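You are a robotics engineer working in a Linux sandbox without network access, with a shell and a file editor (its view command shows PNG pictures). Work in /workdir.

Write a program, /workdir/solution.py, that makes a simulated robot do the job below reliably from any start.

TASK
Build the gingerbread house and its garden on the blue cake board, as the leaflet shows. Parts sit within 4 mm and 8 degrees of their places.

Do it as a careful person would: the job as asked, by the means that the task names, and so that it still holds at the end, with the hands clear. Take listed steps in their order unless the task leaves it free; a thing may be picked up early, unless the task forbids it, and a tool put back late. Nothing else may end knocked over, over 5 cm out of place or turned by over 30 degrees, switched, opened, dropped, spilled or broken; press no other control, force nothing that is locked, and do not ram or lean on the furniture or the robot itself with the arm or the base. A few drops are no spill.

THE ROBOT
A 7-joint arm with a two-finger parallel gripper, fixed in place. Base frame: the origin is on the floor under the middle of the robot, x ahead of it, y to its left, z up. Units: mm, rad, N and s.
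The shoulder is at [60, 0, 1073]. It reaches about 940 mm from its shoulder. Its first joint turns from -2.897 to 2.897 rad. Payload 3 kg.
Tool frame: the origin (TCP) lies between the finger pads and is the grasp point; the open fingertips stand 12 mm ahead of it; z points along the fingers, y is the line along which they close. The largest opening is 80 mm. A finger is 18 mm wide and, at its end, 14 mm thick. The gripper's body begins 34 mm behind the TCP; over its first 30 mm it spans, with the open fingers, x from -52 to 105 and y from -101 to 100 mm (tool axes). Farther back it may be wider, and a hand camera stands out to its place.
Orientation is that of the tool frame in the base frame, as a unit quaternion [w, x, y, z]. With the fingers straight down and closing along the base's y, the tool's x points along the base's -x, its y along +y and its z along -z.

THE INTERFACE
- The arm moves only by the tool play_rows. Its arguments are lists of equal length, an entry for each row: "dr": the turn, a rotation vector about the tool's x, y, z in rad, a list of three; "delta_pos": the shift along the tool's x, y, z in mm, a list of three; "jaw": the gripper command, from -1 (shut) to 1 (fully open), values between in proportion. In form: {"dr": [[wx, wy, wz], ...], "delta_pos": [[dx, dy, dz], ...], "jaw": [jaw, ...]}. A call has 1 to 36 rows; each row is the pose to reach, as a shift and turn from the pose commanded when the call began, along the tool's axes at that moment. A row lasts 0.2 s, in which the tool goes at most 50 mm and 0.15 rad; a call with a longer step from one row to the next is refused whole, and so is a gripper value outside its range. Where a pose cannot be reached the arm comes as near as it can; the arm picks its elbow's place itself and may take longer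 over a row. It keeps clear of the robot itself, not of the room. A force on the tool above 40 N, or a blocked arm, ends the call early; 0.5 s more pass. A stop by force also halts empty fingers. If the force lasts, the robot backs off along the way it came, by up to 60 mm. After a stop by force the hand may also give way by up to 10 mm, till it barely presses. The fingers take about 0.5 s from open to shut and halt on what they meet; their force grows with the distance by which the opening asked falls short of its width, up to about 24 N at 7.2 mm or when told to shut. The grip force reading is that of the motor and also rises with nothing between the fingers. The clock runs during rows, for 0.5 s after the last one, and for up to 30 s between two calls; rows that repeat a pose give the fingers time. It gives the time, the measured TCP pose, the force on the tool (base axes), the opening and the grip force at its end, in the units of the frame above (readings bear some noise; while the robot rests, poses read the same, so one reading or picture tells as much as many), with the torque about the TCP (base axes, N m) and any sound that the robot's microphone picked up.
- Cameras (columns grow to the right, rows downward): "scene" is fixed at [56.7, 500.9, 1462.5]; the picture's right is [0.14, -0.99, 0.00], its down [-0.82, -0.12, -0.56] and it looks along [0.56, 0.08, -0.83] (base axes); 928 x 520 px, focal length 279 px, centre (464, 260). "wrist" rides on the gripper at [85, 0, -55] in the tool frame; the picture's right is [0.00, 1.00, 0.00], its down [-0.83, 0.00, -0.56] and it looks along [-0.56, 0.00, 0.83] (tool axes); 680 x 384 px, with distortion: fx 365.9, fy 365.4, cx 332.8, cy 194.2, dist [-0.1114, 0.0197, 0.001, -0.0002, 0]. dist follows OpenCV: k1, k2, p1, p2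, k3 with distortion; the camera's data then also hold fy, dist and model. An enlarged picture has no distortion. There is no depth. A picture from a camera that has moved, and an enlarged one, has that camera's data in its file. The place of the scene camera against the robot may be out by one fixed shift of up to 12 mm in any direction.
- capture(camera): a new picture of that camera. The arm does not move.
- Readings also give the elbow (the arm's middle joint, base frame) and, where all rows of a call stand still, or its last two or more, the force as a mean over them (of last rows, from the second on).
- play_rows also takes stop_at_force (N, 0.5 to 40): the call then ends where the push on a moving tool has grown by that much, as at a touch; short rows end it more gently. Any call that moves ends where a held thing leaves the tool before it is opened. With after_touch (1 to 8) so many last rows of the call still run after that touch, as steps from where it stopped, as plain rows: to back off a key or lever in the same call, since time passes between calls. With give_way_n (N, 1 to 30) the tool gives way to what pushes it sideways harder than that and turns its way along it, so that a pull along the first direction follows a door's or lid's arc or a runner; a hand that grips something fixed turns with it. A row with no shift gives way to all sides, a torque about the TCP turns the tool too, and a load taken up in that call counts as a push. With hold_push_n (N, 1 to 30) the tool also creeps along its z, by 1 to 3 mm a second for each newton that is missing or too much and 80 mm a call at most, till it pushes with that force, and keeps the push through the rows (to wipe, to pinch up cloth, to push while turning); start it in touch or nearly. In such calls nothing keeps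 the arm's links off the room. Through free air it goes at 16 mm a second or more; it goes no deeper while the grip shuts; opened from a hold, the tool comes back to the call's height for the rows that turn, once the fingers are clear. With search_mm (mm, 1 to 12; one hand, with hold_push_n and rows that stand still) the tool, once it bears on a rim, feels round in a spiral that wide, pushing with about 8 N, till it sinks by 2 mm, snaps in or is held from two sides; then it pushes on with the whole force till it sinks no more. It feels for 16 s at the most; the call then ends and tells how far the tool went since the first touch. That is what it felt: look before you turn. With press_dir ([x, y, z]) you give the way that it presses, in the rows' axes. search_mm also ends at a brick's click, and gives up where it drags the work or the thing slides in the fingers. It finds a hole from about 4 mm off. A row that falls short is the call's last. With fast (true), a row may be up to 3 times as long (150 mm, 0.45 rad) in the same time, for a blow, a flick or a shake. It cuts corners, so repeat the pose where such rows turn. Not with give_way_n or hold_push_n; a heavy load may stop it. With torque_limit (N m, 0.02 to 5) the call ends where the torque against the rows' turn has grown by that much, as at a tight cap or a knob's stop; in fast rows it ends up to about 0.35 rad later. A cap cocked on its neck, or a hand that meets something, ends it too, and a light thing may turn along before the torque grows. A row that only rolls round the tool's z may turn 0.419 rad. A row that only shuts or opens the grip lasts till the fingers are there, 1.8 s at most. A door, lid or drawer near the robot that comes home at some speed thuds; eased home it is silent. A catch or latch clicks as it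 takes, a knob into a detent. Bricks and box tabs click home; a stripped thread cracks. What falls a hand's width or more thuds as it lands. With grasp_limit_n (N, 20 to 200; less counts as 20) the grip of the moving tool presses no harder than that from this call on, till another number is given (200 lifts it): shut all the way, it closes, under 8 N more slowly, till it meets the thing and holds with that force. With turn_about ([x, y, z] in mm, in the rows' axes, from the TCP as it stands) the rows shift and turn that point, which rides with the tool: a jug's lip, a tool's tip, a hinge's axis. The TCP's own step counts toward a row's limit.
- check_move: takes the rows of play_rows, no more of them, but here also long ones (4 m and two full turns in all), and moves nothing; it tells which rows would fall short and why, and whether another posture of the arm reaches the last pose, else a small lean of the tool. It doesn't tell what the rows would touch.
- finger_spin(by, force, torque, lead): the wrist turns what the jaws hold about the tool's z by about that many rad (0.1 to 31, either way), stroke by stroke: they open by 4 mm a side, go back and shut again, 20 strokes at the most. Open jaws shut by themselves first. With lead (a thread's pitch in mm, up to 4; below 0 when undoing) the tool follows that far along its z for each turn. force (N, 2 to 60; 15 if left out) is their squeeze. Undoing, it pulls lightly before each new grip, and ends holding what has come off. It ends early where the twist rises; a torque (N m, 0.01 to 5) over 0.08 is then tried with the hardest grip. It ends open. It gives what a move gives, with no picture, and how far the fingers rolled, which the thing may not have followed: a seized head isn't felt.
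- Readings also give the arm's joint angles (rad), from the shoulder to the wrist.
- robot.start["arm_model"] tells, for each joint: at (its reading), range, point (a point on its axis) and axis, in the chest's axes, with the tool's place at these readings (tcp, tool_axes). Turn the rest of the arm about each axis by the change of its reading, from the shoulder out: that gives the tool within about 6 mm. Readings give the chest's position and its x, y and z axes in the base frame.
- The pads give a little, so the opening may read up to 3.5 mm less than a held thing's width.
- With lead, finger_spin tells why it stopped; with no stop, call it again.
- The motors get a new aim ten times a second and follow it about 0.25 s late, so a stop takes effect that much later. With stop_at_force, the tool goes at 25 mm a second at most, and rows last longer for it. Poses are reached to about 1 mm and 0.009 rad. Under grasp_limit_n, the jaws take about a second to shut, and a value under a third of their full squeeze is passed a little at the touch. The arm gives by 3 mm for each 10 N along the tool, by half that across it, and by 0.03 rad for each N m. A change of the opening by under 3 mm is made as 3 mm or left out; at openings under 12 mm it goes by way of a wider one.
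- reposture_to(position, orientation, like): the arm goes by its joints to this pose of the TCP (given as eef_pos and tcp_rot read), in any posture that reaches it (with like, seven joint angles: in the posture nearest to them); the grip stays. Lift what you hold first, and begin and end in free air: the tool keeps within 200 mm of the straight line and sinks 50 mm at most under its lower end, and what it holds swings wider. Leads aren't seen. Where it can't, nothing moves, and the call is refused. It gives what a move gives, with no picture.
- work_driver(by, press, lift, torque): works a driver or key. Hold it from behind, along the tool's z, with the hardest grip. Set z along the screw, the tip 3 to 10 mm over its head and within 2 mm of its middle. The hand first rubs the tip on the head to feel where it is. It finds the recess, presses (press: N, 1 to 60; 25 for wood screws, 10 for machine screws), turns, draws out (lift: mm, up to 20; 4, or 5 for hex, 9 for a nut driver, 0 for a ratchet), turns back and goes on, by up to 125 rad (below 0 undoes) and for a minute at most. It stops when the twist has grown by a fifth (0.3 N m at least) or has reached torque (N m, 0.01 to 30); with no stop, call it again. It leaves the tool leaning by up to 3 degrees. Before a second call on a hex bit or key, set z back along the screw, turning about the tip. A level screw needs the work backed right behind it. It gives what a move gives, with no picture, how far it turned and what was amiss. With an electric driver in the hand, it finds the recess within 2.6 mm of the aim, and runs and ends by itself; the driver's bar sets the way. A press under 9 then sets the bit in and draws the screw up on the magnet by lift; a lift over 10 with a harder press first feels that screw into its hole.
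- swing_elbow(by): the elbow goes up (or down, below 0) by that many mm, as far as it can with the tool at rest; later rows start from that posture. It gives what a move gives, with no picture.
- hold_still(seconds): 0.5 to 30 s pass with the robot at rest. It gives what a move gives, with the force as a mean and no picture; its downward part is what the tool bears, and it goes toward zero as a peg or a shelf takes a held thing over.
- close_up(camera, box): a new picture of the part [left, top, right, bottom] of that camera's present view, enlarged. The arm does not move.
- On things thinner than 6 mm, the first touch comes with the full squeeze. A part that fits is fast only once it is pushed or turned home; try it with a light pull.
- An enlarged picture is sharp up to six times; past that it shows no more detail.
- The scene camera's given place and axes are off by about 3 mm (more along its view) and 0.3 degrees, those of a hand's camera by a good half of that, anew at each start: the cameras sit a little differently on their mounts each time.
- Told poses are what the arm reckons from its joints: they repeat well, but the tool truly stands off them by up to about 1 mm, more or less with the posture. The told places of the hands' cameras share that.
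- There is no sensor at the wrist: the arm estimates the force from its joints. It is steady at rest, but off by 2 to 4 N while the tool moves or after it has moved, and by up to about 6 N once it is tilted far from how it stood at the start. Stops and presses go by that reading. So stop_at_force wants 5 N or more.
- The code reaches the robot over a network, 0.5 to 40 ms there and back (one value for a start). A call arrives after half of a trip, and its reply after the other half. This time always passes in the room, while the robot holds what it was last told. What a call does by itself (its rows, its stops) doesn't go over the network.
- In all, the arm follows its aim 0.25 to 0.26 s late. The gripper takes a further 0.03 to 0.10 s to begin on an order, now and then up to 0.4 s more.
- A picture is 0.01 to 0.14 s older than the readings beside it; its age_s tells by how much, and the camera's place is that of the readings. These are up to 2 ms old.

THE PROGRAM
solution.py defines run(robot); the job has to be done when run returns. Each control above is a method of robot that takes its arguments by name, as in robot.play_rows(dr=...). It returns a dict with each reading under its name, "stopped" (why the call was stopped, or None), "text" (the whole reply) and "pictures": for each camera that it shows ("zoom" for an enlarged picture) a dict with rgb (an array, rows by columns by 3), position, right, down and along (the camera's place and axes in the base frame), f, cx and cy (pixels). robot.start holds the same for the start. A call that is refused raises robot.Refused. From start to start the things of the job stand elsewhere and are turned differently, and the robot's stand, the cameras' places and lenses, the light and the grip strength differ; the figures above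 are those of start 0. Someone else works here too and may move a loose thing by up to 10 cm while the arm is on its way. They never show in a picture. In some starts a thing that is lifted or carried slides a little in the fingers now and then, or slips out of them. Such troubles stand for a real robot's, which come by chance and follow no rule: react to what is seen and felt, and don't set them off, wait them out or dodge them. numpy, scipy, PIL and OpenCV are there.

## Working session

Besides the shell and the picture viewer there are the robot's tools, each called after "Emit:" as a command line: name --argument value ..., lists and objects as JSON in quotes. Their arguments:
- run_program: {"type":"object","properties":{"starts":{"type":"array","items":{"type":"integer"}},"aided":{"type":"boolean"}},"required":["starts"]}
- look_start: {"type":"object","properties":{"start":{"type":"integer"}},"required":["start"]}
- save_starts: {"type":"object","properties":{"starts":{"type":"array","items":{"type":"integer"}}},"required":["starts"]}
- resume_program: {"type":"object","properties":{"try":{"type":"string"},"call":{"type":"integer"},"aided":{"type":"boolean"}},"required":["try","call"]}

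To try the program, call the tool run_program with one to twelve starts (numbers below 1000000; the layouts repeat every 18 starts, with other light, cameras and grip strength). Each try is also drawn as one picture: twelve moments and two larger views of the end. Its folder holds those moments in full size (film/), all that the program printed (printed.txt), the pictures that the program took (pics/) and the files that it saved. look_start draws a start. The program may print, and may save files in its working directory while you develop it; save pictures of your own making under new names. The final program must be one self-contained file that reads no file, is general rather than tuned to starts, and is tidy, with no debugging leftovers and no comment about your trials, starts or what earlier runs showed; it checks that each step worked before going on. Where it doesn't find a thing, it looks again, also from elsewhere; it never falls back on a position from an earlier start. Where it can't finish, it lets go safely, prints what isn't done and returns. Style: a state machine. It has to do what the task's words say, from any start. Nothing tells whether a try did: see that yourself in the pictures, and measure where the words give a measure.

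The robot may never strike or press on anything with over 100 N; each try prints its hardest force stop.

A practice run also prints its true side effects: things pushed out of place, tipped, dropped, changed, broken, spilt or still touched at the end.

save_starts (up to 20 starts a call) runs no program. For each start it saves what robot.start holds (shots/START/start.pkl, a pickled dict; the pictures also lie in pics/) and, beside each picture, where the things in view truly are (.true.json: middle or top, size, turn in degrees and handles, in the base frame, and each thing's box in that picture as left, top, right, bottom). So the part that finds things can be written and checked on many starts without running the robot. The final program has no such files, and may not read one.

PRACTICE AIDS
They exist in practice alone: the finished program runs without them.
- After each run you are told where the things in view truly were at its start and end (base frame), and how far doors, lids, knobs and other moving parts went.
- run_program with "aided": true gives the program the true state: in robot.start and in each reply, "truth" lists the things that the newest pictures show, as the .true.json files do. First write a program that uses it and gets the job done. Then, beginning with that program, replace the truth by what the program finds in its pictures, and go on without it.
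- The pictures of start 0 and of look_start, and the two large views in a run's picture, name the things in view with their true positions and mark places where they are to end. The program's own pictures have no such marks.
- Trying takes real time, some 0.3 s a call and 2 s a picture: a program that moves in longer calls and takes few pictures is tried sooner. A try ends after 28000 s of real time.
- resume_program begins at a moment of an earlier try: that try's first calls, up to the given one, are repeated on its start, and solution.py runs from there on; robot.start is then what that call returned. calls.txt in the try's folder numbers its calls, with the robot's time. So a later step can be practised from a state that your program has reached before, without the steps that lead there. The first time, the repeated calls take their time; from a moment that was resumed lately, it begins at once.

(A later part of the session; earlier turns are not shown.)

View /workdir/runs/036_start101/film.png

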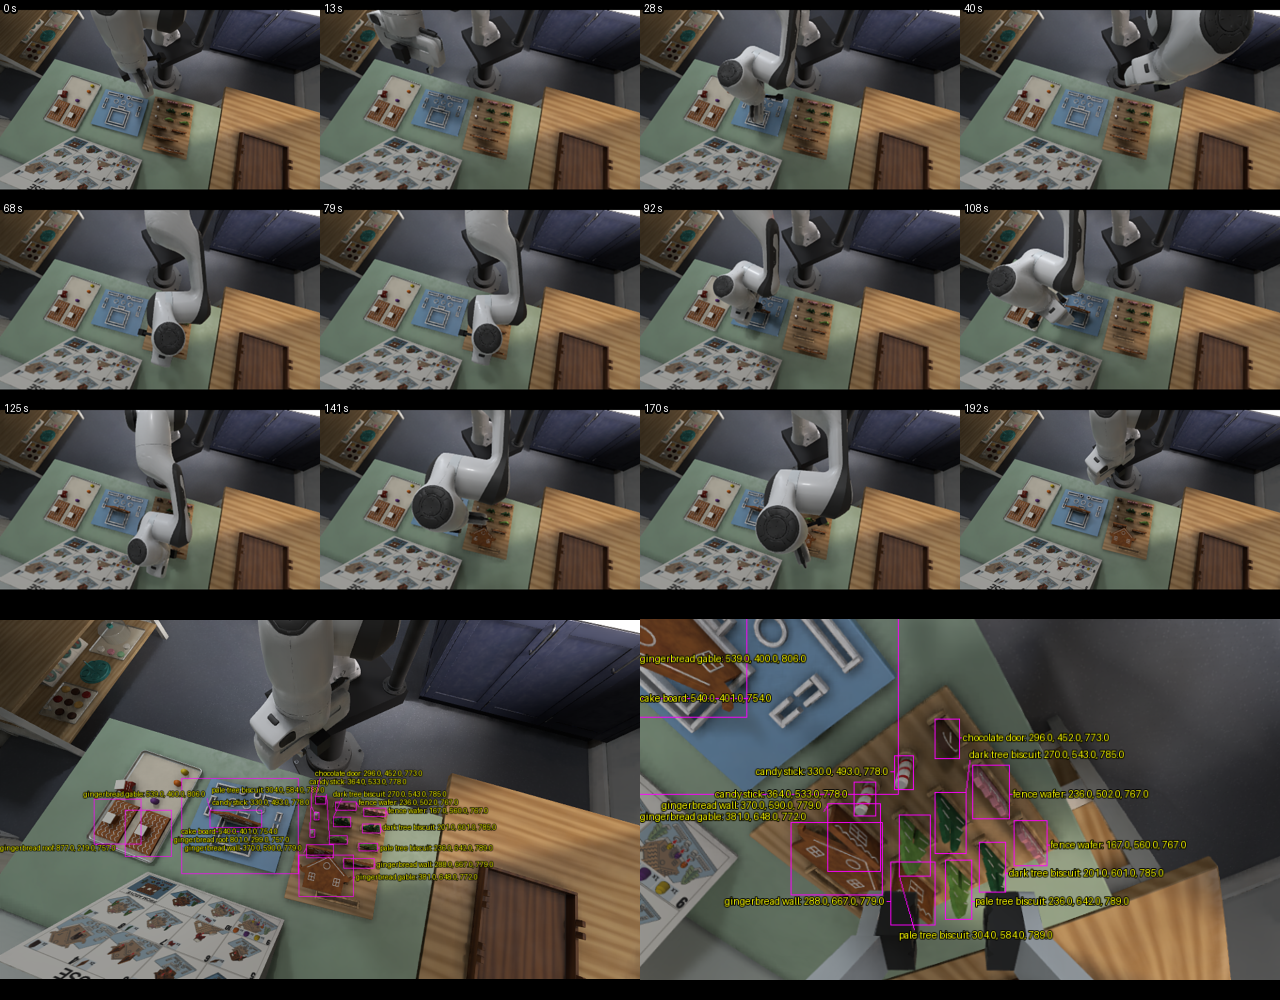

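```bash
cd /workdir; wc -l src/*.py; cat src/a_geometry.py src/b_shapes.py
```

```text
  296 src/a_geometry.py
  169 src/b_shapes.py
  357 src/c_vision.py
  223 src/d_arm.py
  284 src/e_plan.py
  143 src/f_table.py
  408 src/g_job.py
 1880 total
"""Builds the gingerbread house and its garden on the cake board, in the leaflet's order.

Every thing is known by its shape, and found by fitting that shape to the pictures of
the hand's camera. Lengths are in mm and angles in rad; a pose is a 4 x 4 matrix.
"""
import functools
import heapq
import itertools
from dataclasses import dataclass, replace

import cv2
import numpy as np
from scipy.spatial.distance import cdist
from scipy.spatial.transform import Rotation

# ---------------------------------------------------------------------------- geometry

X, Y, Z = np.eye(3)
rad = np.radians


def pose(position=(0, 0, 0), turn=(0, 0, 0)):
    """The pose with this position and this rotation vector or matrix."""
    T = np.eye(4)
    turn = np.asarray(turn, float)
    T[:3, :3] = turn if turn.ndim == 2 else Rotation.from_rotvec(turn).as_matrix()
    T[:3, 3] = position
    return T


def turned(axis, angle):
    return pose(turn=np.multiply(axis, angle))


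def inverse(T):
    return pose(-T[:3, :3].T @ T[:3, 3], T[:3, :3].T)


def apply(T, points):
    return np.asarray(points, float) @ T[:3, :3].T + T[:3, 3]


def shifted(T, shift):
    """The pose T moved along the base's axes."""
    return pose(shift) @ T


def twist(T):
    return np.r_[T[:3, 3], Rotation.from_matrix(T[:3, :3]).as_rotvec()]


def squared(T):
    """The pose T without the rounding errors that its axes have gathered."""
    return pose(*np.split(twist(T), 2))


def gap(A, B):
    """The distance and the angle between two poses."""
    step = twist(inverse(A) @ B)
    return np.linalg.norm(step[:3]), np.linalg.norm(step[3:])


def between(A, B, share):
    step = twist(inverse(A) @ B) * share
    return A @ pose(step[:3], step[3:])


def heading(vector):
    return np.arctan2(vector[1], vector[0])


def wrapped(angle):
    return (angle + np.pi) % (2 * np.pi) - np.pi


def unit(vectors):
    return vectors / np.maximum(np.linalg.norm(vectors, axis=-1, keepdims=True), 1e-9)


class Solid:
    """A convex solid of one material, spanned by two rings with equally many corners."""

    def __init__(self, first, second, material):
        first, second = np.asarray(first, float), np.asarray(second, float)
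        self.material = material
        self.corners = np.vstack([first, second])
        first_next, second_next = np.roll(first, -1, 0), np.roll(second, -1, 0)
        normals = unit(np.vstack([np.cross(second_next - first, second - first_next),
                                  np.cross(first, first_next).sum(0),
                                  np.cross(second, second_next).sum(0)]))
        anchors = np.vstack([first, first[0], second[0]])
        normals *= np.sign(((anchors - self.corners.mean(0)) * normals).sum(1))[:, None]
        self.planes = np.c_[normals, (normals * anchors).sum(1)]
        sides, caps = normals[:-2], np.repeat(normals[-2:, None], len(first), 1)
        # An edge is its two ends and the normals of the two faces that meet in it.
        self.edges = np.vstack([np.stack([first, first_next, sides, caps[0]], 1),
                                np.stack([second, second_next, sides, caps[1]], 1),
                                np.stack([first, second, sides, np.roll(sides, 1, 0)], 1)])


def slab(outline, y0, y1, material):
    """A convex outline in x and z, drawn out along y."""
    return Solid([(x, y0, z) for x, z in outline], [(x, y1, z) for x, z in outline], material)


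def block(x0, x1, y0, y1, z0, z1, material):
    return slab([(x0, z0), (x1, z0), (x1, z1), (x0, z1)], y0, y1, material)


def mirrored(outline):
    return [(-x, z) for x, z in outline]


def symmetric(half):
    """The whole outline of a right half that is given from the bottom up."""
    return list(half) + [(-x, z) for x, z in half[::-1] if x]


def lathed(profile, material, sides=16):
    """A convex body of revolution from its (radius, z) profile."""
    angles = np.arange(sides) * 2 * np.pi / sides
    rings = [np.c_[r * np.cos(angles), r * np.sin(angles), np.full(sides, z)] for r, z in profile]
    return [Solid(a, b, material) for a, b in zip(rings, rings[1:])]


def bead(start, end, height, chamfer):
    """The cross-section of a rail: upright sides under a chamfered top."""
    inset, drop = chamfer
    return [(start, 0), (end, 0), (end, height - drop), (end - inset, height),
            (start + inset, height), (start, height - drop)]


def rail(x0, x1, y0, y1, height, chamfer, material):
    """A straight rail that runs along the longer side of its footprint."""
    if y1 - y0 > x1 - x0:
        return slab(bead(x0, x1, height, chamfer), y0, y1, material)
    section = bead(y0, y1, height, chamfer)
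    return Solid([(x0, y, z) for y, z in section], [(x1, y, z) for y, z in section], material)


def socket(x, y, half_x, half_y, width, height, chamfer, material):
    """Four rails round a rectangular opening."""
    return ([rail(x - half_x, x + half_x, y0, y0 + width, height, chamfer, material)
             for y0 in (y - half_y - width, y + half_y)]
            + [rail(x0, x0 + width, y - half_y - width, y + half_y + width, height, chamfer, material)
               for x0 in (x - half_x - width, x + half_x)])


def collar(x, y, inner, outer, height, chamfer, material, sides=16):
    """A rail bent into a ring."""
    section = bead(inner, outer, height, chamfer)
    cuts = [[(x + r * np.cos(a), y + r * np.sin(a), z) for r, z in section]
            for a in np.linspace(0, 2 * np.pi, sides + 1)]
    return [Solid(a, b, material) for a, b in zip(cuts, cuts[1:])]


def piping(strokes, half_thickness):
    """Icing lines on both faces of a flat part: the ends and the face's normal of each piece."""
    return [[(a[0], side * half_thickness, a[1]), (b[0], side * half_thickness, b[1]), side * Y]
            for side in (-1, 1) for stroke in strokes for a, b in zip(stroke, stroke[1:])]


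def arc(x, z, radius, start, end, pieces):
    return [(x + radius * np.cos(a), z + radius * np.sin(a)) for a in np.linspace(start, end, pieces + 1)]


def window(x, z, half_x, half_z):
    return ([[(x - half_x, z + k * half_z), (x + half_x, z + k * half_z)] for k in (-1, 0, 1)]
            + [[(x + k * half_x, z - half_z), (x + k * half_x, z + half_z)] for k in (-1, 0, 1)])


def along_pieces(pieces, spacing):
    """Points at about equal spacing on straight pieces: the piece and the share of its length."""
    lengths = np.linalg.norm(pieces[:, 1] - pieces[:, 0], axis=1)
    marks = np.arange(spacing / 2, lengths.sum(), spacing)
    ends = np.cumsum(lengths)
    piece = np.searchsorted(ends, marks)
    margin = np.minimum(0.5, 0.8 / lengths[piece])
    return piece, np.clip(1 - (ends[piece] - marks) / lengths[piece], margin, 1 - margin)


class Shape:
    """A union of convex solids, with the icing lines that are drawn on it."""

    def __init__(self, solids, lines=()):
        self.solids = solids
        self.planes = np.tile([0.0, 0.0, 0.0, 1e6], (len(solids), max(len(s.planes) for s in solids), 1))
        for planes, solid in zip(self.planes, solids):
            planes[:len(solid.planes)] = solid.planes
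        self.centres = np.array([(s.corners.min(0) + s.corners.max(0)) / 2 for s in solids])
        self.radii = np.array([np.linalg.norm(s.corners - c, axis=1).max() for s, c in zip(solids, self.centres)])
        self.materials = np.array([s.material for s in solids])
        self.edges = np.vstack([s.edges for s in solids])
        self.lines = np.array(lines, float).reshape(-1, 3, 3)
        self.corners = np.vstack([s.corners for s in solids])
        self.centre, self.half = (self.corners.min(0) + self.corners.max(0)) / 2, np.ptp(self.corners, axis=0) / 2
        self.radius = np.linalg.norm(self.corners - self.centre, axis=1).max()

    def wires(self):
        """Points all along the edges."""
        piece, share = along_pieces(self.edges, 3.0)
        starts, ends = self.edges[piece, 0], self.edges[piece, 1]
        points = np.vstack([self.corners, starts + share[:, None] * (ends - starts)])
        return points[np.unique(np.round(points / 1.5), axis=0, return_index=True)[1]]

    def squashed(self, frame, share):
        """The shape pressed to a share of its width along a frame's y."""
        M = frame @ np.diag([1, share, 1, 1]) @ inverse(frame)
        return Shape([Solid(*np.split(apply(M, s.corners), 2), s.material) for s in self.solids],
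                     [(*apply(M, line[:2]), line[2]) for line in self.lines])

    def distance(self, points, limit):
        """How near the points come to the solids, up to the limit; below 0 is inside."""
        points = points[(np.abs(points - self.centre) < self.half + limit).all(1)]
        if not len(points):
            return limit
        point, solid = np.nonzero(cdist(points, self.centres) < self.radii + limit)
        outside = np.einsum('ijk,ik->ij', self.planes[solid, :, :3], points[point]) - self.planes[solid, :, 3]
        return outside.max(1).min(initial=limit)

    def meet(self, origin, rays):
        """Where unit rays from one origin enter the solids: ray, distance, material, normal."""
        offsets = self.centres - origin
        ray, solid = np.nonzero((offsets ** 2).sum(1) - (rays @ offsets.T) ** 2 < self.radii ** 2)
        room = (self.planes[..., 3] - self.planes[..., :3] @ origin)[solid]
        rate = np.einsum('ijk,ik->ij', self.planes[solid, :, :3], rays[ray]) + 1e-12
        reach = room / rate
        entries = np.where(rate < 0, reach, -np.inf)
        face = entries.argmax(1)
        entry = entries[np.arange(len(face)), face]
        hit = (entry > 0) & (entry < np.where(rate > 0, reach, np.inf).min(1))
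        return ray[hit], entry[hit], self.materials[solid[hit]], self.planes[solid[hit], face[hit], :3]


NOWHERE = pose((0, 0, -5000))


class Body:
    """A shape at a pose. A body that stands on a carrier goes along when that is moved."""

    def __init__(self, shape, T=NOWHERE, carrier=None):
        self.shape = shape
        self.put(T, carrier)

    def put(self, T, carrier):
        self.carrier = carrier
        self.T = T

    @property
    def T(self):
        return self.carrier.T @ self.local if self.carrier else self.local

    @T.setter
    def T(self, T):
        self.local = inverse(self.carrier.T) @ T if self.carrier else T

    @property
    def centre(self):
        return apply(self.T, self.shape.centre)

    @property
    def found(self):
        return bool(self.T[2, 3] > 0)


def clearance(body, others, limit):
    """The narrowest gap between a body and the others, up to the limit."""
    least, centre, back = limit, body.centre, inverse(body.T)
    for other in others:
        if np.linalg.norm(other.centre - centre) < body.shape.radius + other.shape.radius + limit:
            T = back @ other.T
            least = min(least, other.shape.distance(apply(inverse(T), body.shape.corners), limit))
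            if (np.abs(apply(T, other.shape.centre) - body.shape.centre)
                    < body.shape.half + np.abs(T[:3, :3]) @ other.shape.half + limit).all():
                least = min(least, body.shape.distance(apply(T, other.shape.wires), limit))
    return least


def cast(bodies, origin, rays):
    """What each unit ray meets first: distance, index of the body, material and normal."""
    depth, owner = np.full(len(rays), np.inf), np.full(len(rays), -1)
    material, normal = np.full(len(rays), -1), np.zeros((len(rays), 3))
    for index, body in enumerate(bodies):
        offset = body.centre - origin
        near = np.flatnonzero(offset @ offset - (rays @ offset) ** 2 < body.shape.radius ** 2)
        if not len(near):
            continue
        R = body.T[:3, :3]
        ray, entry, stuff, facing = body.shape.meet(apply(inverse(body.T), origin), rays[near] @ R)
        order = np.argsort(-entry)
        order = order[entry[order] < depth[near[ray[order]]]]
        ray = near[ray[order]]
        depth[ray], owner[ray], material[ray], normal[ray] = entry[order], index, stuff[order], facing[order] @ R.T
    return depth, owner, material, normal


# ------------------------------------------------------------------------------ the kit
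# A part's origin is the middle of its foot; x runs along it and y through it.

(WHITE, BLUE, GINGER, WOOD, DARK_GREEN, PALE_GREEN, PINK, CHOCOLATE, RED, YELLOW, PURPLE, ORANGE,
 CLOTH, CREAM, BLACK, STEEL) = range(16)

TABLE_TOP = 740.0
BOARD_TOP = TABLE_TOP + 14
RACK_TOP = TABLE_TOP + 10
TRAY_FLOOR = TABLE_TOP + 4
EAVE, RIDGE = (66.5, 53.1), (0, 105)    # the ends of a gable's slope

# Places on the board; x runs along the house's front and y to its back.
HOUSE_Y, DOOR_Y = 40.5, -21.2
TREES = [(-107.5, -24.9), (107.5, -24.9)]
GUMDROPS = [(-46.2, -52.1), (0, -56.1), (46.2, -52.1)]
FENCES = [(-78.4, -92.25), (78.4, -92.25)]
STICKS = [(-24.1, -92.2), (24.1, -92.2)]


def board_shape():
    chamfer, solids = (2, 2), [block(-145, 145, -115, 115, -14, 0, BLUE)]
    solids += socket(0, HOUSE_Y, 55.6, 45.6, 6, 12.5, chamfer, WHITE)
    solids += socket(0, HOUSE_Y, 41.9, 31.9, 6, 12.5, chamfer, WHITE)
    solids += socket(0, DOOR_Y, 15.8, 4.0, 6, 9.4, chamfer, WHITE)
    for x, y in TREES:
        solids += [rail(x - 9.3, x + 9.3, y0, y0 + 6, 10.5, chamfer, WHITE) for y0 in (y - 32.7, y + 26.7)]
        solids += [rail(x0, x0 + 6, y0, y0 + 21.9, 10.5, chamfer, WHITE)
                   for x0 in (x - 9.35, x + 3.35) for y0 in (y - 26.6, y + 4.7)]
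    for x, y in FENCES:
        solids += socket(x, y, 30.8, 3.85, 6, 9.4, chamfer, WHITE)
    for x, y in STICKS:
        solids += collar(x, y, 6.5, 11.4, 15.3, (1.5, 2), WHITE)
    for x, y in GUMDROPS:
        solids += collar(x, y, 11.1, 14.8, 6.8, (1.25, 1.5), WHITE)
    return Shape(solids)


def gable_shape():
    hook = [(66.7, 43.9), (76.8, 56.5), (71.7, 60), EAVE]
    outlines = [symmetric([(54.75, 0), (54.75, 41)]), symmetric([(54.75, 41), hook[0], EAVE, RIDGE]),
                hook, mirrored(hook)]
    strokes = [[(-52.75, 58.3), (0, 99.85), (52.75, 58.3)], arc(0, 74.8, 9, 0, 2 * np.pi, 12),
               *window(-35, 35.7, 8, 10), *window(35, 35.7, 8, 10)]
    return Shape([slab(outline, -3.5, 3.5, GINGER) for outline in outlines], piping(strokes, 3.85))


def wall_shape():
    return Shape([block(-37, 37, -3.5, 3.5, 0, 58, GINGER)], piping(window(0, 31.5, 13, 10), 3.7))


def door_shape():
    outline = [(-14.7, 0), (14.7, 0)] + arc(0, 32.15, 14.7, 0, np.pi, 8)
    strokes = [arc(0, 31.8, 11.1, 0, np.pi, 6), [(0, 10), (0, 35)]]
    return Shape([slab(outline, -3.5, 3.5, CHOCOLATE)], piping(strokes, 3.5))


def roof_shape():
    """A roof panel, lying flat; its x points to the eave."""
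    solids = [block(-41.35, 41.35, -60, 60, 0, 6.1, GINGER), block(-4.2, 20.8, -13.6, 13.6, 6.1, 24.8, GINGER),
              block(-6.2, 23, -15.15, 15.15, 24.8, 25.9, WHITE)]
    rows = [[(x + 7 * abs(np.sin(np.pi * k / 4)), 4 * k - 56, 6.95) for k in range(29)]
            for x in np.arange(-33.9, 30, 15)]
    return Shape(solids, [(a, b, Z) for row in rows for a, b in zip(row, row[1:])])


def chimney_shape():
    leg = [(0, 15), (20.8, 0), (20.8, 16.3), (13.75, 21.6), (0, 21.6)]
    solids = [slab(outline, -12.8, 12.8, RED)
              for outline in (leg, mirrored(leg), symmetric([(13.75, 21.6), (13.75, 43)]))]
    return Shape(solids + [block(-15, 15, -13.9, 13.9, 43, 45.3, WHITE)],
                 piping([[(-11, z), (11, z)] for z in (27, 34)], 13))


def tree_shape(whole, halves, material):
    """A slotted tree, from the outlines of its whole tiers and of the right halves of its slit ones."""
    outlines = [symmetric(half) for half in whole] + halves + [mirrored(half) for half in halves]
    strokes = [[(side * 7.2, z), (side * x, z - 3)] for side in (-1, 1)
               for x, z in ((22, 16.6), (18, 33.5), (14, 53))]
    return Shape([slab(outline, -3, 3, material) for outline in outlines], piping(strokes, 2.8))


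def dark_tree_shape():
    return tree_shape([[(26, 0), (26, 10.8), (16.75, 28.3)], [(21.7, 28.3), (19, 34.1)]],
                      [[(3.7, 34.1), (19, 34.1), (12, 48.5), (3.7, 48.5)],
                       [(3.7, 48.5), (16.75, 48.5), (9.35, 70), (3.7, 70)]], DARK_GREEN)


def pale_tree_shape():
    return tree_shape([[(18.4, 36), (12, 48.5)], [(16.75, 48.5), (9.35, 70), (2.2, 78)]],
                      [[(3.7, 0), (26, 0), (26, 10.8), (16.75, 28.3), (3.7, 28.3)],
                       [(3.7, 28.3), (21.7, 28.3), (18.4, 36), (3.7, 36)]], PALE_GREEN)


def gumdrop_shape(material):
    return Shape(lathed([(10, 0), (10, 13), (8.3, 17.8), (4.5, 21.1)], material))


def fence_shape():
    half = 29.85 / 4
    pickets = half * np.array([-3, -1, 1, 3])
    solids = [slab([(x - half, 0), (x + half, 0), (x + half, 30.4), (x, 34.8), (x - half, 30.4)], -3.5, 3.5, PINK)
              for x in pickets]
    return Shape(solids, piping([[(-27, 20.5), (27, 20.5)]] + [[(x, 9), (x, 29)] for x in pickets], 4))


def stick_shape():
    return Shape(lathed([(6, 0), (6, 56)], WHITE))


# The rack's slots, from the door's: for each kind of part their half length, half width and places.
RACK_SLOTS = {
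    'gable': (57, 5.1, [(-68, 212), (-108, 265)]),
    'wall': (39.1, 5.1, [(-32, 159), (-144, 159)]),
    'door': (17, 5.1, [(0, 0)]),
    'dark tree': (27.9, 4.7, [(-78, 53), (-168, 53)]),
    'pale tree': (27.9, 4.7, [(-78, 106), (-168, 106)]),
    'fence': (32, 5.1, [(-78, 0), (-168, 0)]),
    'candy stick': (7.1, 7.1, [(0, 53), (0, 106)]),
}


def rack_shape():
    solids = [block(-212.65, 36.55, -24.85, 294.4, -10, 0, WOOD)]
    for half_x, half_y, places in RACK_SLOTS.values():
        for x, y in places:
            solids += (collar(x, y, half_x, 12.1, 12.1, (1.5, 2), WOOD, 12) if half_x == half_y
                       else socket(x, y, half_x, half_y, 5, 10.6, (1.5, 2), WOOD))
    return Shape(solids)


def tray_shape():
    rim = [(0, 0), (2, 0), (8, 9.5), (6.5, 12), (3, 12), (0, 4)]
    mitres = [[(x * (105.5 + out), y * (149.5 + out), z) for out, z in rim]
              for x, y in ((1, 1), (-1, 1), (-1, -1), (1, -1), (1, 1))]
    return Shape([block(-106, 106, -150, 150, 0, 4, CREAM)]
                 + [Solid(a, b, STEEL) for a, b in zip(mitres, mitres[1:])])


def leaflet_shape():
    """The sheet leans back from its foot; the blue plan is printed in its lower right corner."""
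    lean = turned(X, -rad(29))

    def sheet(x0, x1, z0, z1, y, material):
        faces = [apply(lean, [(x0, at, z0), (x1, at, z0), (x1, at, z1), (x0, at, z1)]) for at in (y, 3)]
        return Solid(*faces, material)
    return Shape([sheet(-211, 211, 0, 303, 0, WHITE), sheet(107, 195, 11, 80, -0.1, BLUE)])


@functools.cache
def hand_shape(opening):
    """The gripper with its camera and the wrist, in the tool frame."""
    def ring(half_x, y0, y1, z):
        return [(-half_x, y0, z), (half_x, y0, z), (half_x, y1, z), (-half_x, y1, z)]

    solids = [Solid(ring(19, -101, 101, -34), ring(26, -101, 101, -70), STEEL),
              block(-31, 31, -101, 101, -110, -70, STEEL), block(-52, -28, -26, 26, -82, -46, STEEL),
              block(-46, 46, -88, 46, -152, -100, STEEL), block(-62, 62, -62, 62, -290, -152, STEEL),
              slab([(95, -50), (111, -69), (91, -84), (77, -64)], -13, 13, BLACK),
              slab([(30, -88), (80, -66), (88, -80), (30, -102)], -6, 6, BLACK)]
    for side in (-1, 1):
        y = side * (opening / 2 + np.array([0, 10, 14.5, 6, 15, 26]))
        solids += [Solid(ring(9, y[0], y[1], 12), ring(9, y[0], y[1], -6), BLACK),
                   Solid(ring(9, y[1], y[2], 12), ring(9, y[1], y[2], -6), STEEL),
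                   Solid(ring(9, y[3], y[2], -6), ring(10.5, y[4], y[5], -24), STEEL),
                   Solid(ring(10.5, y[4], y[5], -24), ring(10.5, y[4], y[5], -34), STEEL)]
    return Shape(solids)
```

```bash
cd /workdir; cat src/c_vision.py
```

```text
# ------------------------------------------------------------------------------ vision

# The tone of each material in white light.
TONES = np.float32([
    (4.80, 0.00, 0.00), (4.55, -0.42, -0.04), (4.05, 1.00, -0.02), (4.30, 0.56, -0.06),
    (3.75, -0.06, -0.45), (4.15, 0.37, -0.51), (4.40, 0.39, 0.23), (3.60, 0.48, 0.02),
    (3.85, 1.16, 0.42), (4.40, 1.48, -0.61), (4.25, -0.20, 0.65), (4.30, 1.58, -0.18),
    (4.60, 0.02, -0.14), (4.85, 0.17, -0.03), (3.65, 0.00, 0.00), (4.65, -0.02, 0.00)])
TO_TONES = np.float32([[1 / 3, 1, 0.5], [1 / 3, 0, -1], [1 / 3, -1, 0.5]])
TONE_WEIGHTS = np.float32([
    np.linalg.inv(np.diag([0.55, 0.1, 0.04]) ** 2 + np.outer(hue, hue) * 0.17 ** 2 + np.eye(3) * (hue @ hue) * 0.04 ** 2)
    for hue in TONES * [0, 1, 1]])
TABLE = Body(Shape([block(-600, 1500, -600, 1500, -10, 0, CLOTH)]), pose((0, 0, TABLE_TOP)))
CHANCE = np.random.default_rng(0)


def tones(rgb):
    """Log brightness and two log colour ratios; shade changes only the first."""
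    return np.log(np.asarray(rgb, np.float32) + 6) @ TO_TONES


def likeness(seen, material, slack=1.7):
    """How well tones agree with the colour of a material, from 0 to 1."""
    off = seen - TONES[material]
    return np.exp(-0.5 * ((off[..., None, :] @ TONE_WEIGHTS[material])[..., 0, :] * off).sum(-1) / slack ** 2)


class View:
    """A picture without distortion, the pose of the camera, and the hand as it stood."""

    def __init__(self, picture, hand, correction=np.eye(4), gains=(1, 1, 1)):
        axes = Rotation.from_matrix(np.c_[picture['right'], picture['down'], picture['along']])
        self.told = pose(picture['position'], axes.as_matrix())
        self.hand = hand
        self.focal = picture['f']
        self.middle = np.array([picture['cx'], picture['cy']])
        self.rgb = picture['rgb']
        self.size = np.array(self.rgb.shape[1::-1])
        self.adjust(correction, gains)

    def adjust(self, correction, gains):
        self.T = self.told @ correction
        self.smooth = cv2.GaussianBlur(self.rgb.astype(np.float32), (0, 0), 0.7) * np.float32(gains)

    @property
    def origin(self):
        return self.T[:3, 3]

    def project(self, points):
        """The pixels of points of the base frame, and their depths."""
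        local = (points - self.origin) @ self.T[:3, :3]
        depth = np.maximum(local[..., 2], 1e-3)
        return self.middle + self.focal * local[..., :2] / depth[..., None], depth

    def rays(self, pixels):
        flat = (pixels - self.middle) / self.focal
        return unit(np.c_[flat, np.ones(len(flat))]) @ self.T[:3, :3].T

    def on_level(self, pixels, height):
        """The points at this height that the pixels show."""
        rays = self.rays(pixels)
        return self.origin + rays * ((height - self.origin[2]) / np.minimum(rays[:, 2], -1e-3))[:, None]

    def holds(self, pixels, margin=0):
        return ((pixels > margin) & (pixels < self.size - margin)).all(-1)

    def sample(self, pixels):
        grid = np.float32(pixels - 0.5)
        return cv2.remap(self.smooth, grid[..., 0], grid[..., 1], cv2.INTER_LINEAR, borderMode=cv2.BORDER_REPLICATE)

    def compare(self, bodies, step):
        """A grid of pixels, the tones seen there, and the material and the distance that should be there."""
        grid = np.mgrid[step // 2:self.size[1]:step, step // 2:self.size[0]:step][::-1].transpose(1, 2, 0) + 0.5
        depth, _, material, _ = cast([self.hand, *bodies], self.origin, self.rays(grid.reshape(-1, 2)))
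        without_icing = cv2.erode(self.smooth, np.ones((3, 3)))[step // 2::step, step // 2::step]
        return grid, tones(without_icing), material.reshape(grid.shape[:2]), depth.reshape(grid.shape[:2])


class Marks:
    """The points of a body's edges and icing lines that a view should show, each with the
    places across it at which the picture does show such an edge or line."""

    CHOICES = 5

    def __init__(self, view, body, others, reach, count=700):
        self.view, self.body = view, body
        shape, bodies = body.shape, [body, view.hand] + [other for other in others if other is not body]
        eye = apply(inverse(body.T), view.origin)
        facing = np.einsum('ijk,ik->ij', shape.edges[:, 2:], unit(eye - shape.edges[:, 0]))
        sharp = (shape.edges[:, 2] * shape.edges[:, 3]).sum(1) < 0.6
        grounded = (shape.edges[:, :2, 2] == 0).all(1)
        edges = np.flatnonzero((facing.max(1) > 0) & ((facing.min(1) <= 0) | sharp | grounded))
        lines = np.flatnonzero((shape.lines[:, 2] * unit(eye - shape.lines[:, 0])).sum(1) > 0.3)
        self.source = np.r_[edges, len(shape.edges) + lines]
        pieces = np.vstack([shape.edges[edges, :2], shape.lines[lines, :2]])
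        total = np.linalg.norm(pieces[:, 1] - pieces[:, 0], axis=1).sum()
        piece, share = along_pieces(pieces, max(0.7, total / (2.5 * count)))
        course = pieces[piece, 1] - pieces[piece, 0]
        points = pieces[piece, 0] + share[:, None] * course
        pixels, depth = view.project(apply(body.T, points))
        tangents = view.project(apply(body.T, points + 0.1 * unit(course)))[0] - pixels
        scale = depth / view.focal
        kept = np.flatnonzero(view.holds(pixels, 5) & (np.linalg.norm(tangents, axis=1) * scale > 0.015))
        normals = unit(tangents[kept]) @ np.array([[0, 1], [-1, 0]])
        aside = normals * (0.35 / scale[kept])[:, None]
        spots = np.vstack([pixels[kept], pixels[kept] - aside, pixels[kept] + aside])
        met, owner, material, normal = (a.reshape(3, len(kept), *a.shape[1:])
                                        for a in cast(bodies, view.origin, view.rays(spots)))
        distance = np.linalg.norm(points[kept] - eye, axis=1)
        is_line = piece[kept] >= len(edges)
        differ = material[1] != material[2]
        folded = ((normal[1] * normal[2]).sum(1) < 0.6) | (np.abs(np.minimum(met[1], 1e4) - np.minimum(met[2], 1e4)) > 6)
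        own = (owner[1:] == 0).any(0) & (met[1:].max(0) > distance - 3)
        shown = (met[0] > distance - 0.4) & np.where(is_line, (owner == 0).all(0), own & (differ | folded))
        kept, normals = kept[shown], normals[shown]
        self.source, self.share = self.source[piece[kept]], share[kept]
        self.points, self.pixels, self.normals, self.scale = points[kept], pixels[kept], normals, scale[kept]
        self.is_line, self.sides = is_line[shown], material[1:, shown]
        self.own_side = (owner[1:] == 0)[:, shown]
        self.weights = np.where(self.is_line | differ[shown], 1.0, 0.25)
        # The marks of one edge share its error, so a long edge tells little more than a short one.
        self.shares = 1 / (1 + np.bincount(self.source)[self.source] / 15) if len(kept) else np.zeros(0)
        self.outward = (self.own_side[0] * 1.0 - self.own_side[1]) * ~self.is_line
        self.offsets, self.qualities = self._candidates(reach)

    def __len__(self):
        return len(self.points)

    def _candidates(self, reach):
        """For each point, the best offsets along its normal in mm, and their qualities."""
        if not len(self):
            return np.zeros((2, 0, self.CHOICES))
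        stride = np.maximum(0.8, 0.12 / self.scale)
        half = int(np.clip(reach / np.median(stride * self.scale), 4, 90))
        steps = np.arange(-half - 12, half + 13)
        pixels = self.pixels[:, None] + self.normals[:, None] * (stride[:, None] * steps)[..., None]
        tangents = self.normals[:, None, ::-1] * [1.5, -1.5]
        colours = sum(self.view.sample(pixels + k * tangents) for k in (-1, 0, 1)) / 3
        profile = tones(colours)
        rows, inner = np.arange(len(self))[:, None], np.arange(11, len(steps) - 11)[None]

        def at(shift, values=profile):
            return values[rows, inner + shift]

        before, after = (at(-2) + at(-3) + at(-4)) / 3, (at(2) + at(3) + at(4)) / 3
        weigh = np.float32([0.5, 1, 1])
        step = (after - before) * weigh
        height = np.linalg.norm(step, axis=-1)
        first, second = self.sides[0][:, None], self.sides[1][:, None]
        expected = (TONES[second] - TONES[first]) * weigh
        extent = np.linalg.norm(expected, axis=-1)
        known = (first != second) & (self.sides.min(0) >= 0)[:, None]
        agreement = np.clip((unit(step) * unit(expected)).sum(-1), 0, 1) ** 2
        as_expected = known * agreement * np.clip(height / np.maximum(0.5 * extent, 0.08), 0, 1)
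        inside = np.where(self.own_side[0][:, None], likeness(before, first), 0) \
            + np.where(self.own_side[1][:, None], likeness(after, second), 0)
        inside = np.sqrt(inside / np.maximum(self.own_side.sum(0), 1)[:, None])
        outside = np.where(self.own_side[0][:, None], likeness(after, first), likeness(before, second))
        anyhow = np.where(first == second, np.clip(height / 0.08, 0, 1) * np.sqrt(outside),
                          np.clip(height / 0.25, 0, 1) * (1 - 0.8 * outside) * np.where(known, 0.5, 0.9))
        quality = inside * np.maximum(as_expected, anyhow)
        slope = np.linalg.norm(at(1, colours) + at(2, colours) - at(-1, colours) - at(-2, colours), axis=-1)

        width = np.clip(np.round(1.7 / (stride * self.scale)), 2, 11).astype(int)[:, None]
        core = (at(0) + at(width // 3) + at(-(width // 3)) + at(width // 2) + at(-(width // 2)))[..., 0] / 5
        flanks = at(width), at(-width)
        ridge = core - np.maximum(flanks[0][..., 0], flanks[1][..., 0])
        icing = np.clip(ridge / np.where(first == PINK, 0.08, 0.3), 0, 1) \
            * np.sqrt(np.maximum(likeness(flanks[0], first), likeness(flanks[1], first)))
        quality = np.where(self.is_line[:, None], icing, quality)
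        slope = np.where(self.is_line[:, None], core - (flanks[0] + flanks[1])[..., 0] / 2, slope)

        left, middle, right = slope[:, :-2], slope[:, 1:-1], slope[:, 2:]
        peaks = (middle >= left) & (middle > right) & self.view.holds(pixels[:, 12:-12], 3)
        quality = quality[:, 1:-1] * peaks
        places = steps[12:-12] + np.clip(0.5 * (right - left) / np.maximum(2 * middle - left - right, 1e-6), -1, 1)
        best = np.argsort(-quality, axis=1)[:, :self.CHOICES]
        return places[rows, best] * (stride * self.scale)[:, None], quality[rows, best]

    def rates(self, pivot):
        """How far each point moves across its edge for a small twist of the body about the pivot."""
        points = apply(self.body.T, self.points)
        local = apply(inverse(self.view.T), points)
        across = np.c_[self.normals, -(self.normals * local[:, :2]).sum(1) / local[:, 2]]
        across = across @ self.view.T[:3, :3].T @ pivot[:3, :3]
        return np.c_[across, np.cross(apply(inverse(pivot), points), across)]


class Evidence:
    """The marks of several bodies and views, to be explained by one small change."""

    def __init__(self, marks):
        self.offsets = np.vstack([m.offsets for m in marks])
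        self.weights = np.concatenate([m.weights for m in marks])
        self.qualities = np.vstack([m.qualities for m in marks]) * self.weights[:, None]
        self.shares = np.concatenate([m.shares for m in marks])
        self.blur = 0.6 * np.concatenate([m.scale for m in marks])

    def agreement(self, moves, tolerance):
        """How well each candidate of each mark agrees with these moves of the marks."""
        misses = (self.offsets - moves[..., None]) / np.hypot(tolerance, self.blur)[:, None]
        return self.qualities * np.exp(-0.5 * misses ** 2)

    def explain(self, rates, spread, spent, reach):
        """The change that explains the marks best, given its usual spread and how much of it is spent."""
        change = np.zeros(len(spread))
        if reach > 2.5:
            stride = np.minimum(spread, 0.5 * reach / np.sqrt((rates ** 2).mean(0) + 1e-12))
            tries = CHANCE.normal(size=(500, len(spread))) * stride * np.linspace(0, 1, 500)[:, None] ** 0.3
            gains = [self.agreement(rates @ attempt, reach / 7).max(1).sum() for attempt in tries]
            change = tries[np.argmax(gains - 0.5 * (((tries + spent) / spread) ** 2).sum(1))]
        rows = np.arange(len(rates))
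        for tolerance in np.geomspace(max(reach / 5, 0.5), max(reach / 15, 0.3), 7):
            agreement = self.agreement(rates @ change, tolerance)
            best = agreement.argmax(1)
            weighted = rates.T * agreement[rows, best] * self.shares / (2 * (tolerance ** 2 + self.blur ** 2))
            change = np.linalg.solve(weighted @ rates + np.diag(spread ** -2.0),
                                     weighted @ self.offsets[rows, best] - spent / spread ** 2)
        return change

    def support(self, moves):
        """The share of the marks that the pictures bear out."""
        return np.minimum(self.agreement(moves, 0.6).max(1) / 0.5, self.weights).sum() / (self.weights.sum() + 5)


def fit(body, views, others, spread, reach, riders=(), frame=None):
    """Moves a body to where the views show it and its riders, and tells how well they bear it out.

    spread is the usual error of its pose as a twist in the frame, by default its own;
    reach is how far its edges may be off."""
    # The seventh unknown is how much fatter than its shape the body looks.
    spread = np.r_[np.maximum(spread, 1e-6), 0.3]
    frame = body.T if frame is None else frame
    anchor, spent = inverse(body.T) @ frame, np.zeros(7)
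    while True:
        marks = [Marks(view, shown, [*others, body, *riders], reach, 700 if shown is body else 100)
                 for view in views for shown in (body, *riders)]
        if sum(map(len, marks)) < 8:
            return 0.0
        pivot, evidence = body.T @ anchor, Evidence(marks)
        rates = np.vstack([np.c_[m.rates(pivot), m.outward] for m in marks])
        change = evidence.explain(rates, spread, spent, reach)
        body.T = squared(pivot @ pose(change[:3], change[3:6]) @ inverse(anchor))
        spent[:6] = twist(inverse(frame) @ body.T @ anchor)
        if reach <= 2.5:
            return evidence.support(rates @ change)
        reach = max(reach / 2.5, 2)


def calibrate(board, views, others):
    """Fits the board and the camera's seat on the hand together; returns the camera's correction."""
    spread = np.r_[5, 5, 0.02, [3] * 3, [0.006] * 3, np.tile([0.4] * 3 + [0.001] * 3, len(views))]
    spent = np.zeros(len(spread))
    for reach in (8, 5, 3, 2, 2):
        marks = [Marks(view, board, others, reach, 500) for view in views]
        blocks = []
        for index, m in enumerate(marks):
            own = np.zeros((len(m), len(views), 6))
            own[:, index] = -m.rates(m.view.T)
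            blocks.append(np.c_[m.rates(board.T)[:, [0, 1, 5]], own[:, index], own.reshape(len(m), 6 * len(views))])
        change = Evidence(marks).explain(np.vstack(blocks), spread, spent, reach)
        spent += change
        board.T = board.T @ pose((*change[:2], 0), Z * change[2])
        correction = pose(spent[3:6], spent[6:9])
        for view, wobble in zip(views, spent[9:].reshape(-1, 6)):
            view.T = view.told @ correction @ pose(wobble[:3], wobble[3:])
    return correction


def white_balance(board, views):
    """The gains of red, green and blue that give the board its usual tone."""
    seen = np.vstack([seen[material == BLUE] for _, seen, material, _ in (view.compare([board], 6) for view in views)])
    return np.exp((TONES[BLUE] - np.median(seen, 0)) @ np.linalg.inv(TO_TONES))


def probes(bodies, count=400):
    """Points all over a group of bodies, in the first one's frame, with the way they face and their material."""
    back = inverse(bodies[0].T)
    group = [Body(body.shape, back @ body.T) for body in bodies]
    corners = np.vstack([apply(body.T, body.shape.corners) for body in group])
    found = []
    for way in unit(np.array([way for way in itertools.product((-1, 0, 1), repeat=3) if any(way)], float)):
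        origin = corners.mean(0) + 2000 * way
        rays = unit(CHANCE.uniform(corners.min(0), corners.max(0), (500, 3)) - origin)
        depth, _, material, normal = cast(group, origin, rays)
        hit = material >= 0
        found.append(np.c_[origin + rays[hit] * depth[hit, None], unit(normal[hit] + way), material[hit]])
    found = np.vstack(found)
    materials = found[:, 6].astype(int)
    share = np.bincount(materials)[materials] ** -0.6
    chosen = CHANCE.choice(len(found), count, False, share / share.sum())
    return found[chosen, :3], found[chosen, 3:6], materials[chosen]


def spun(vectors, angles):
    cos, sin = np.cos(angles), np.sin(angles)
    x, y, z = np.moveaxis(vectors, -1, 0)
    return np.stack([cos * x - sin * y, sin * x + cos * y, z], -1)


def search(bodies, rests, views, known, middle, within, turn=np.pi, wanted=4):
    """The poses in which a group of bodies best explains colours that the known bodies do not.

    rests are the poses in which it may stand or lie at the origin. From one of them it is
    turned by up to turn, and shifted to within a distance of the middle."""
    points, ways, materials = probes(bodies)
    kinds, kind = np.unique(materials, return_inverse=True)
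    points = np.array([apply(rest, points) for rest in rests])
    ways = np.array([ways @ rest[:3, :3].T for rest in rests])
    step, seeds, maps, tries = 2, 500, [], []
    for view in views:
        grid, seen, material, depth = view.compare(known, step)
        explained = np.maximum(likeness(seen, material) * (material >= 0), 0.25)
        ground = view.on_level(grid.reshape(-1, 2), RACK_TOP).reshape(seen.shape)
        near = np.linalg.norm((ground - middle)[..., :2], axis=-1) < within
        gains = np.array([np.minimum(likeness(seen, k, 1.3) - explained, near) for k in kinds])
        maps.append((gains, depth))
        # Each first try lays one probe on a pixel of its colour.
        for index in np.flatnonzero((gains > 0.3).any((1, 2)) & ((kinds != WHITE) | (len(kinds) == 1))):
            rest, angles = CHANCE.integers(len(rests), size=seeds), CHANCE.uniform(-turn, turn, seeds)
            offsets = spun(points[rest, CHANCE.choice(np.flatnonzero(kind == index), seeds)], angles)
            spots = view.on_level(CHANCE.choice(grid[gains[index] > 0.3], seeds), offsets[:, 2])
            tries.append(np.c_[(spots - offsets)[:, :2], angles, rest])
    if not tries:
        return []

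    def scores(some):
        rest, angles = some[:, 3].astype(int), some[:, 2:3]
        spots, facing = spun(points[rest], angles) + some[:, None, :3] * [1, 1, 0], spun(ways[rest], angles)
        total = 0
        for view, (gains, depth) in zip(views, maps):
            pixels, distance = view.project(spots)[0], np.linalg.norm(view.origin - spots, axis=-1)
            column, row = np.moveaxis(np.clip(pixels, 0, view.size - 2).astype(int) // step, -1, 0)
            shown = view.holds(pixels, 2) & (distance < depth[row, column] + 8)
            frontal = np.maximum((facing * (view.origin - spots)).sum(-1) / distance, 0) ** 2
            total = total + (shown * frontal * gains[kind, row, column]).mean(1)
        return total

    radius, leaders = bodies[0].shape.radius, []
    score, tries = np.concatenate([scores(some) for some in tries]), np.vstack(tries)
    for index in np.argsort(-score):
        x, y, angle, rest = (tries[leaders] - tries[index]).T
        if ((np.hypot(x, y) > radius / 2) | (np.abs(wrapped(angle)) > 0.6) | (rest != 0)).all():
            leaders.append(index)
        if len(leaders) == 3 * wanted:
            break
    tries = tries[leaders]
    for stride in np.geomspace(0.25, 0.015, 10):
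        steps = CHANCE.normal(size=(len(tries), 24, 4)) * [radius, radius, 1.5, 0] * stride
        steps[:, 0] = 0
        near = tries[:, None] + steps
        score = scores(near.reshape(-1, 4)).reshape(len(tries), -1)
        tries, score = near[np.arange(len(tries)), score.argmax(1)], score.max(1)
    merits = 1 - 0.5 * (score.max() - score) / max(score.max(), 0.02)
    return [(merit, pose((x, y, 0), Z * angle) @ rests[int(rest)])
            for merit, (x, y, angle, rest) in sorted(zip(merits, tries), key=lambda pair: -pair[0])[:wanted]]
```

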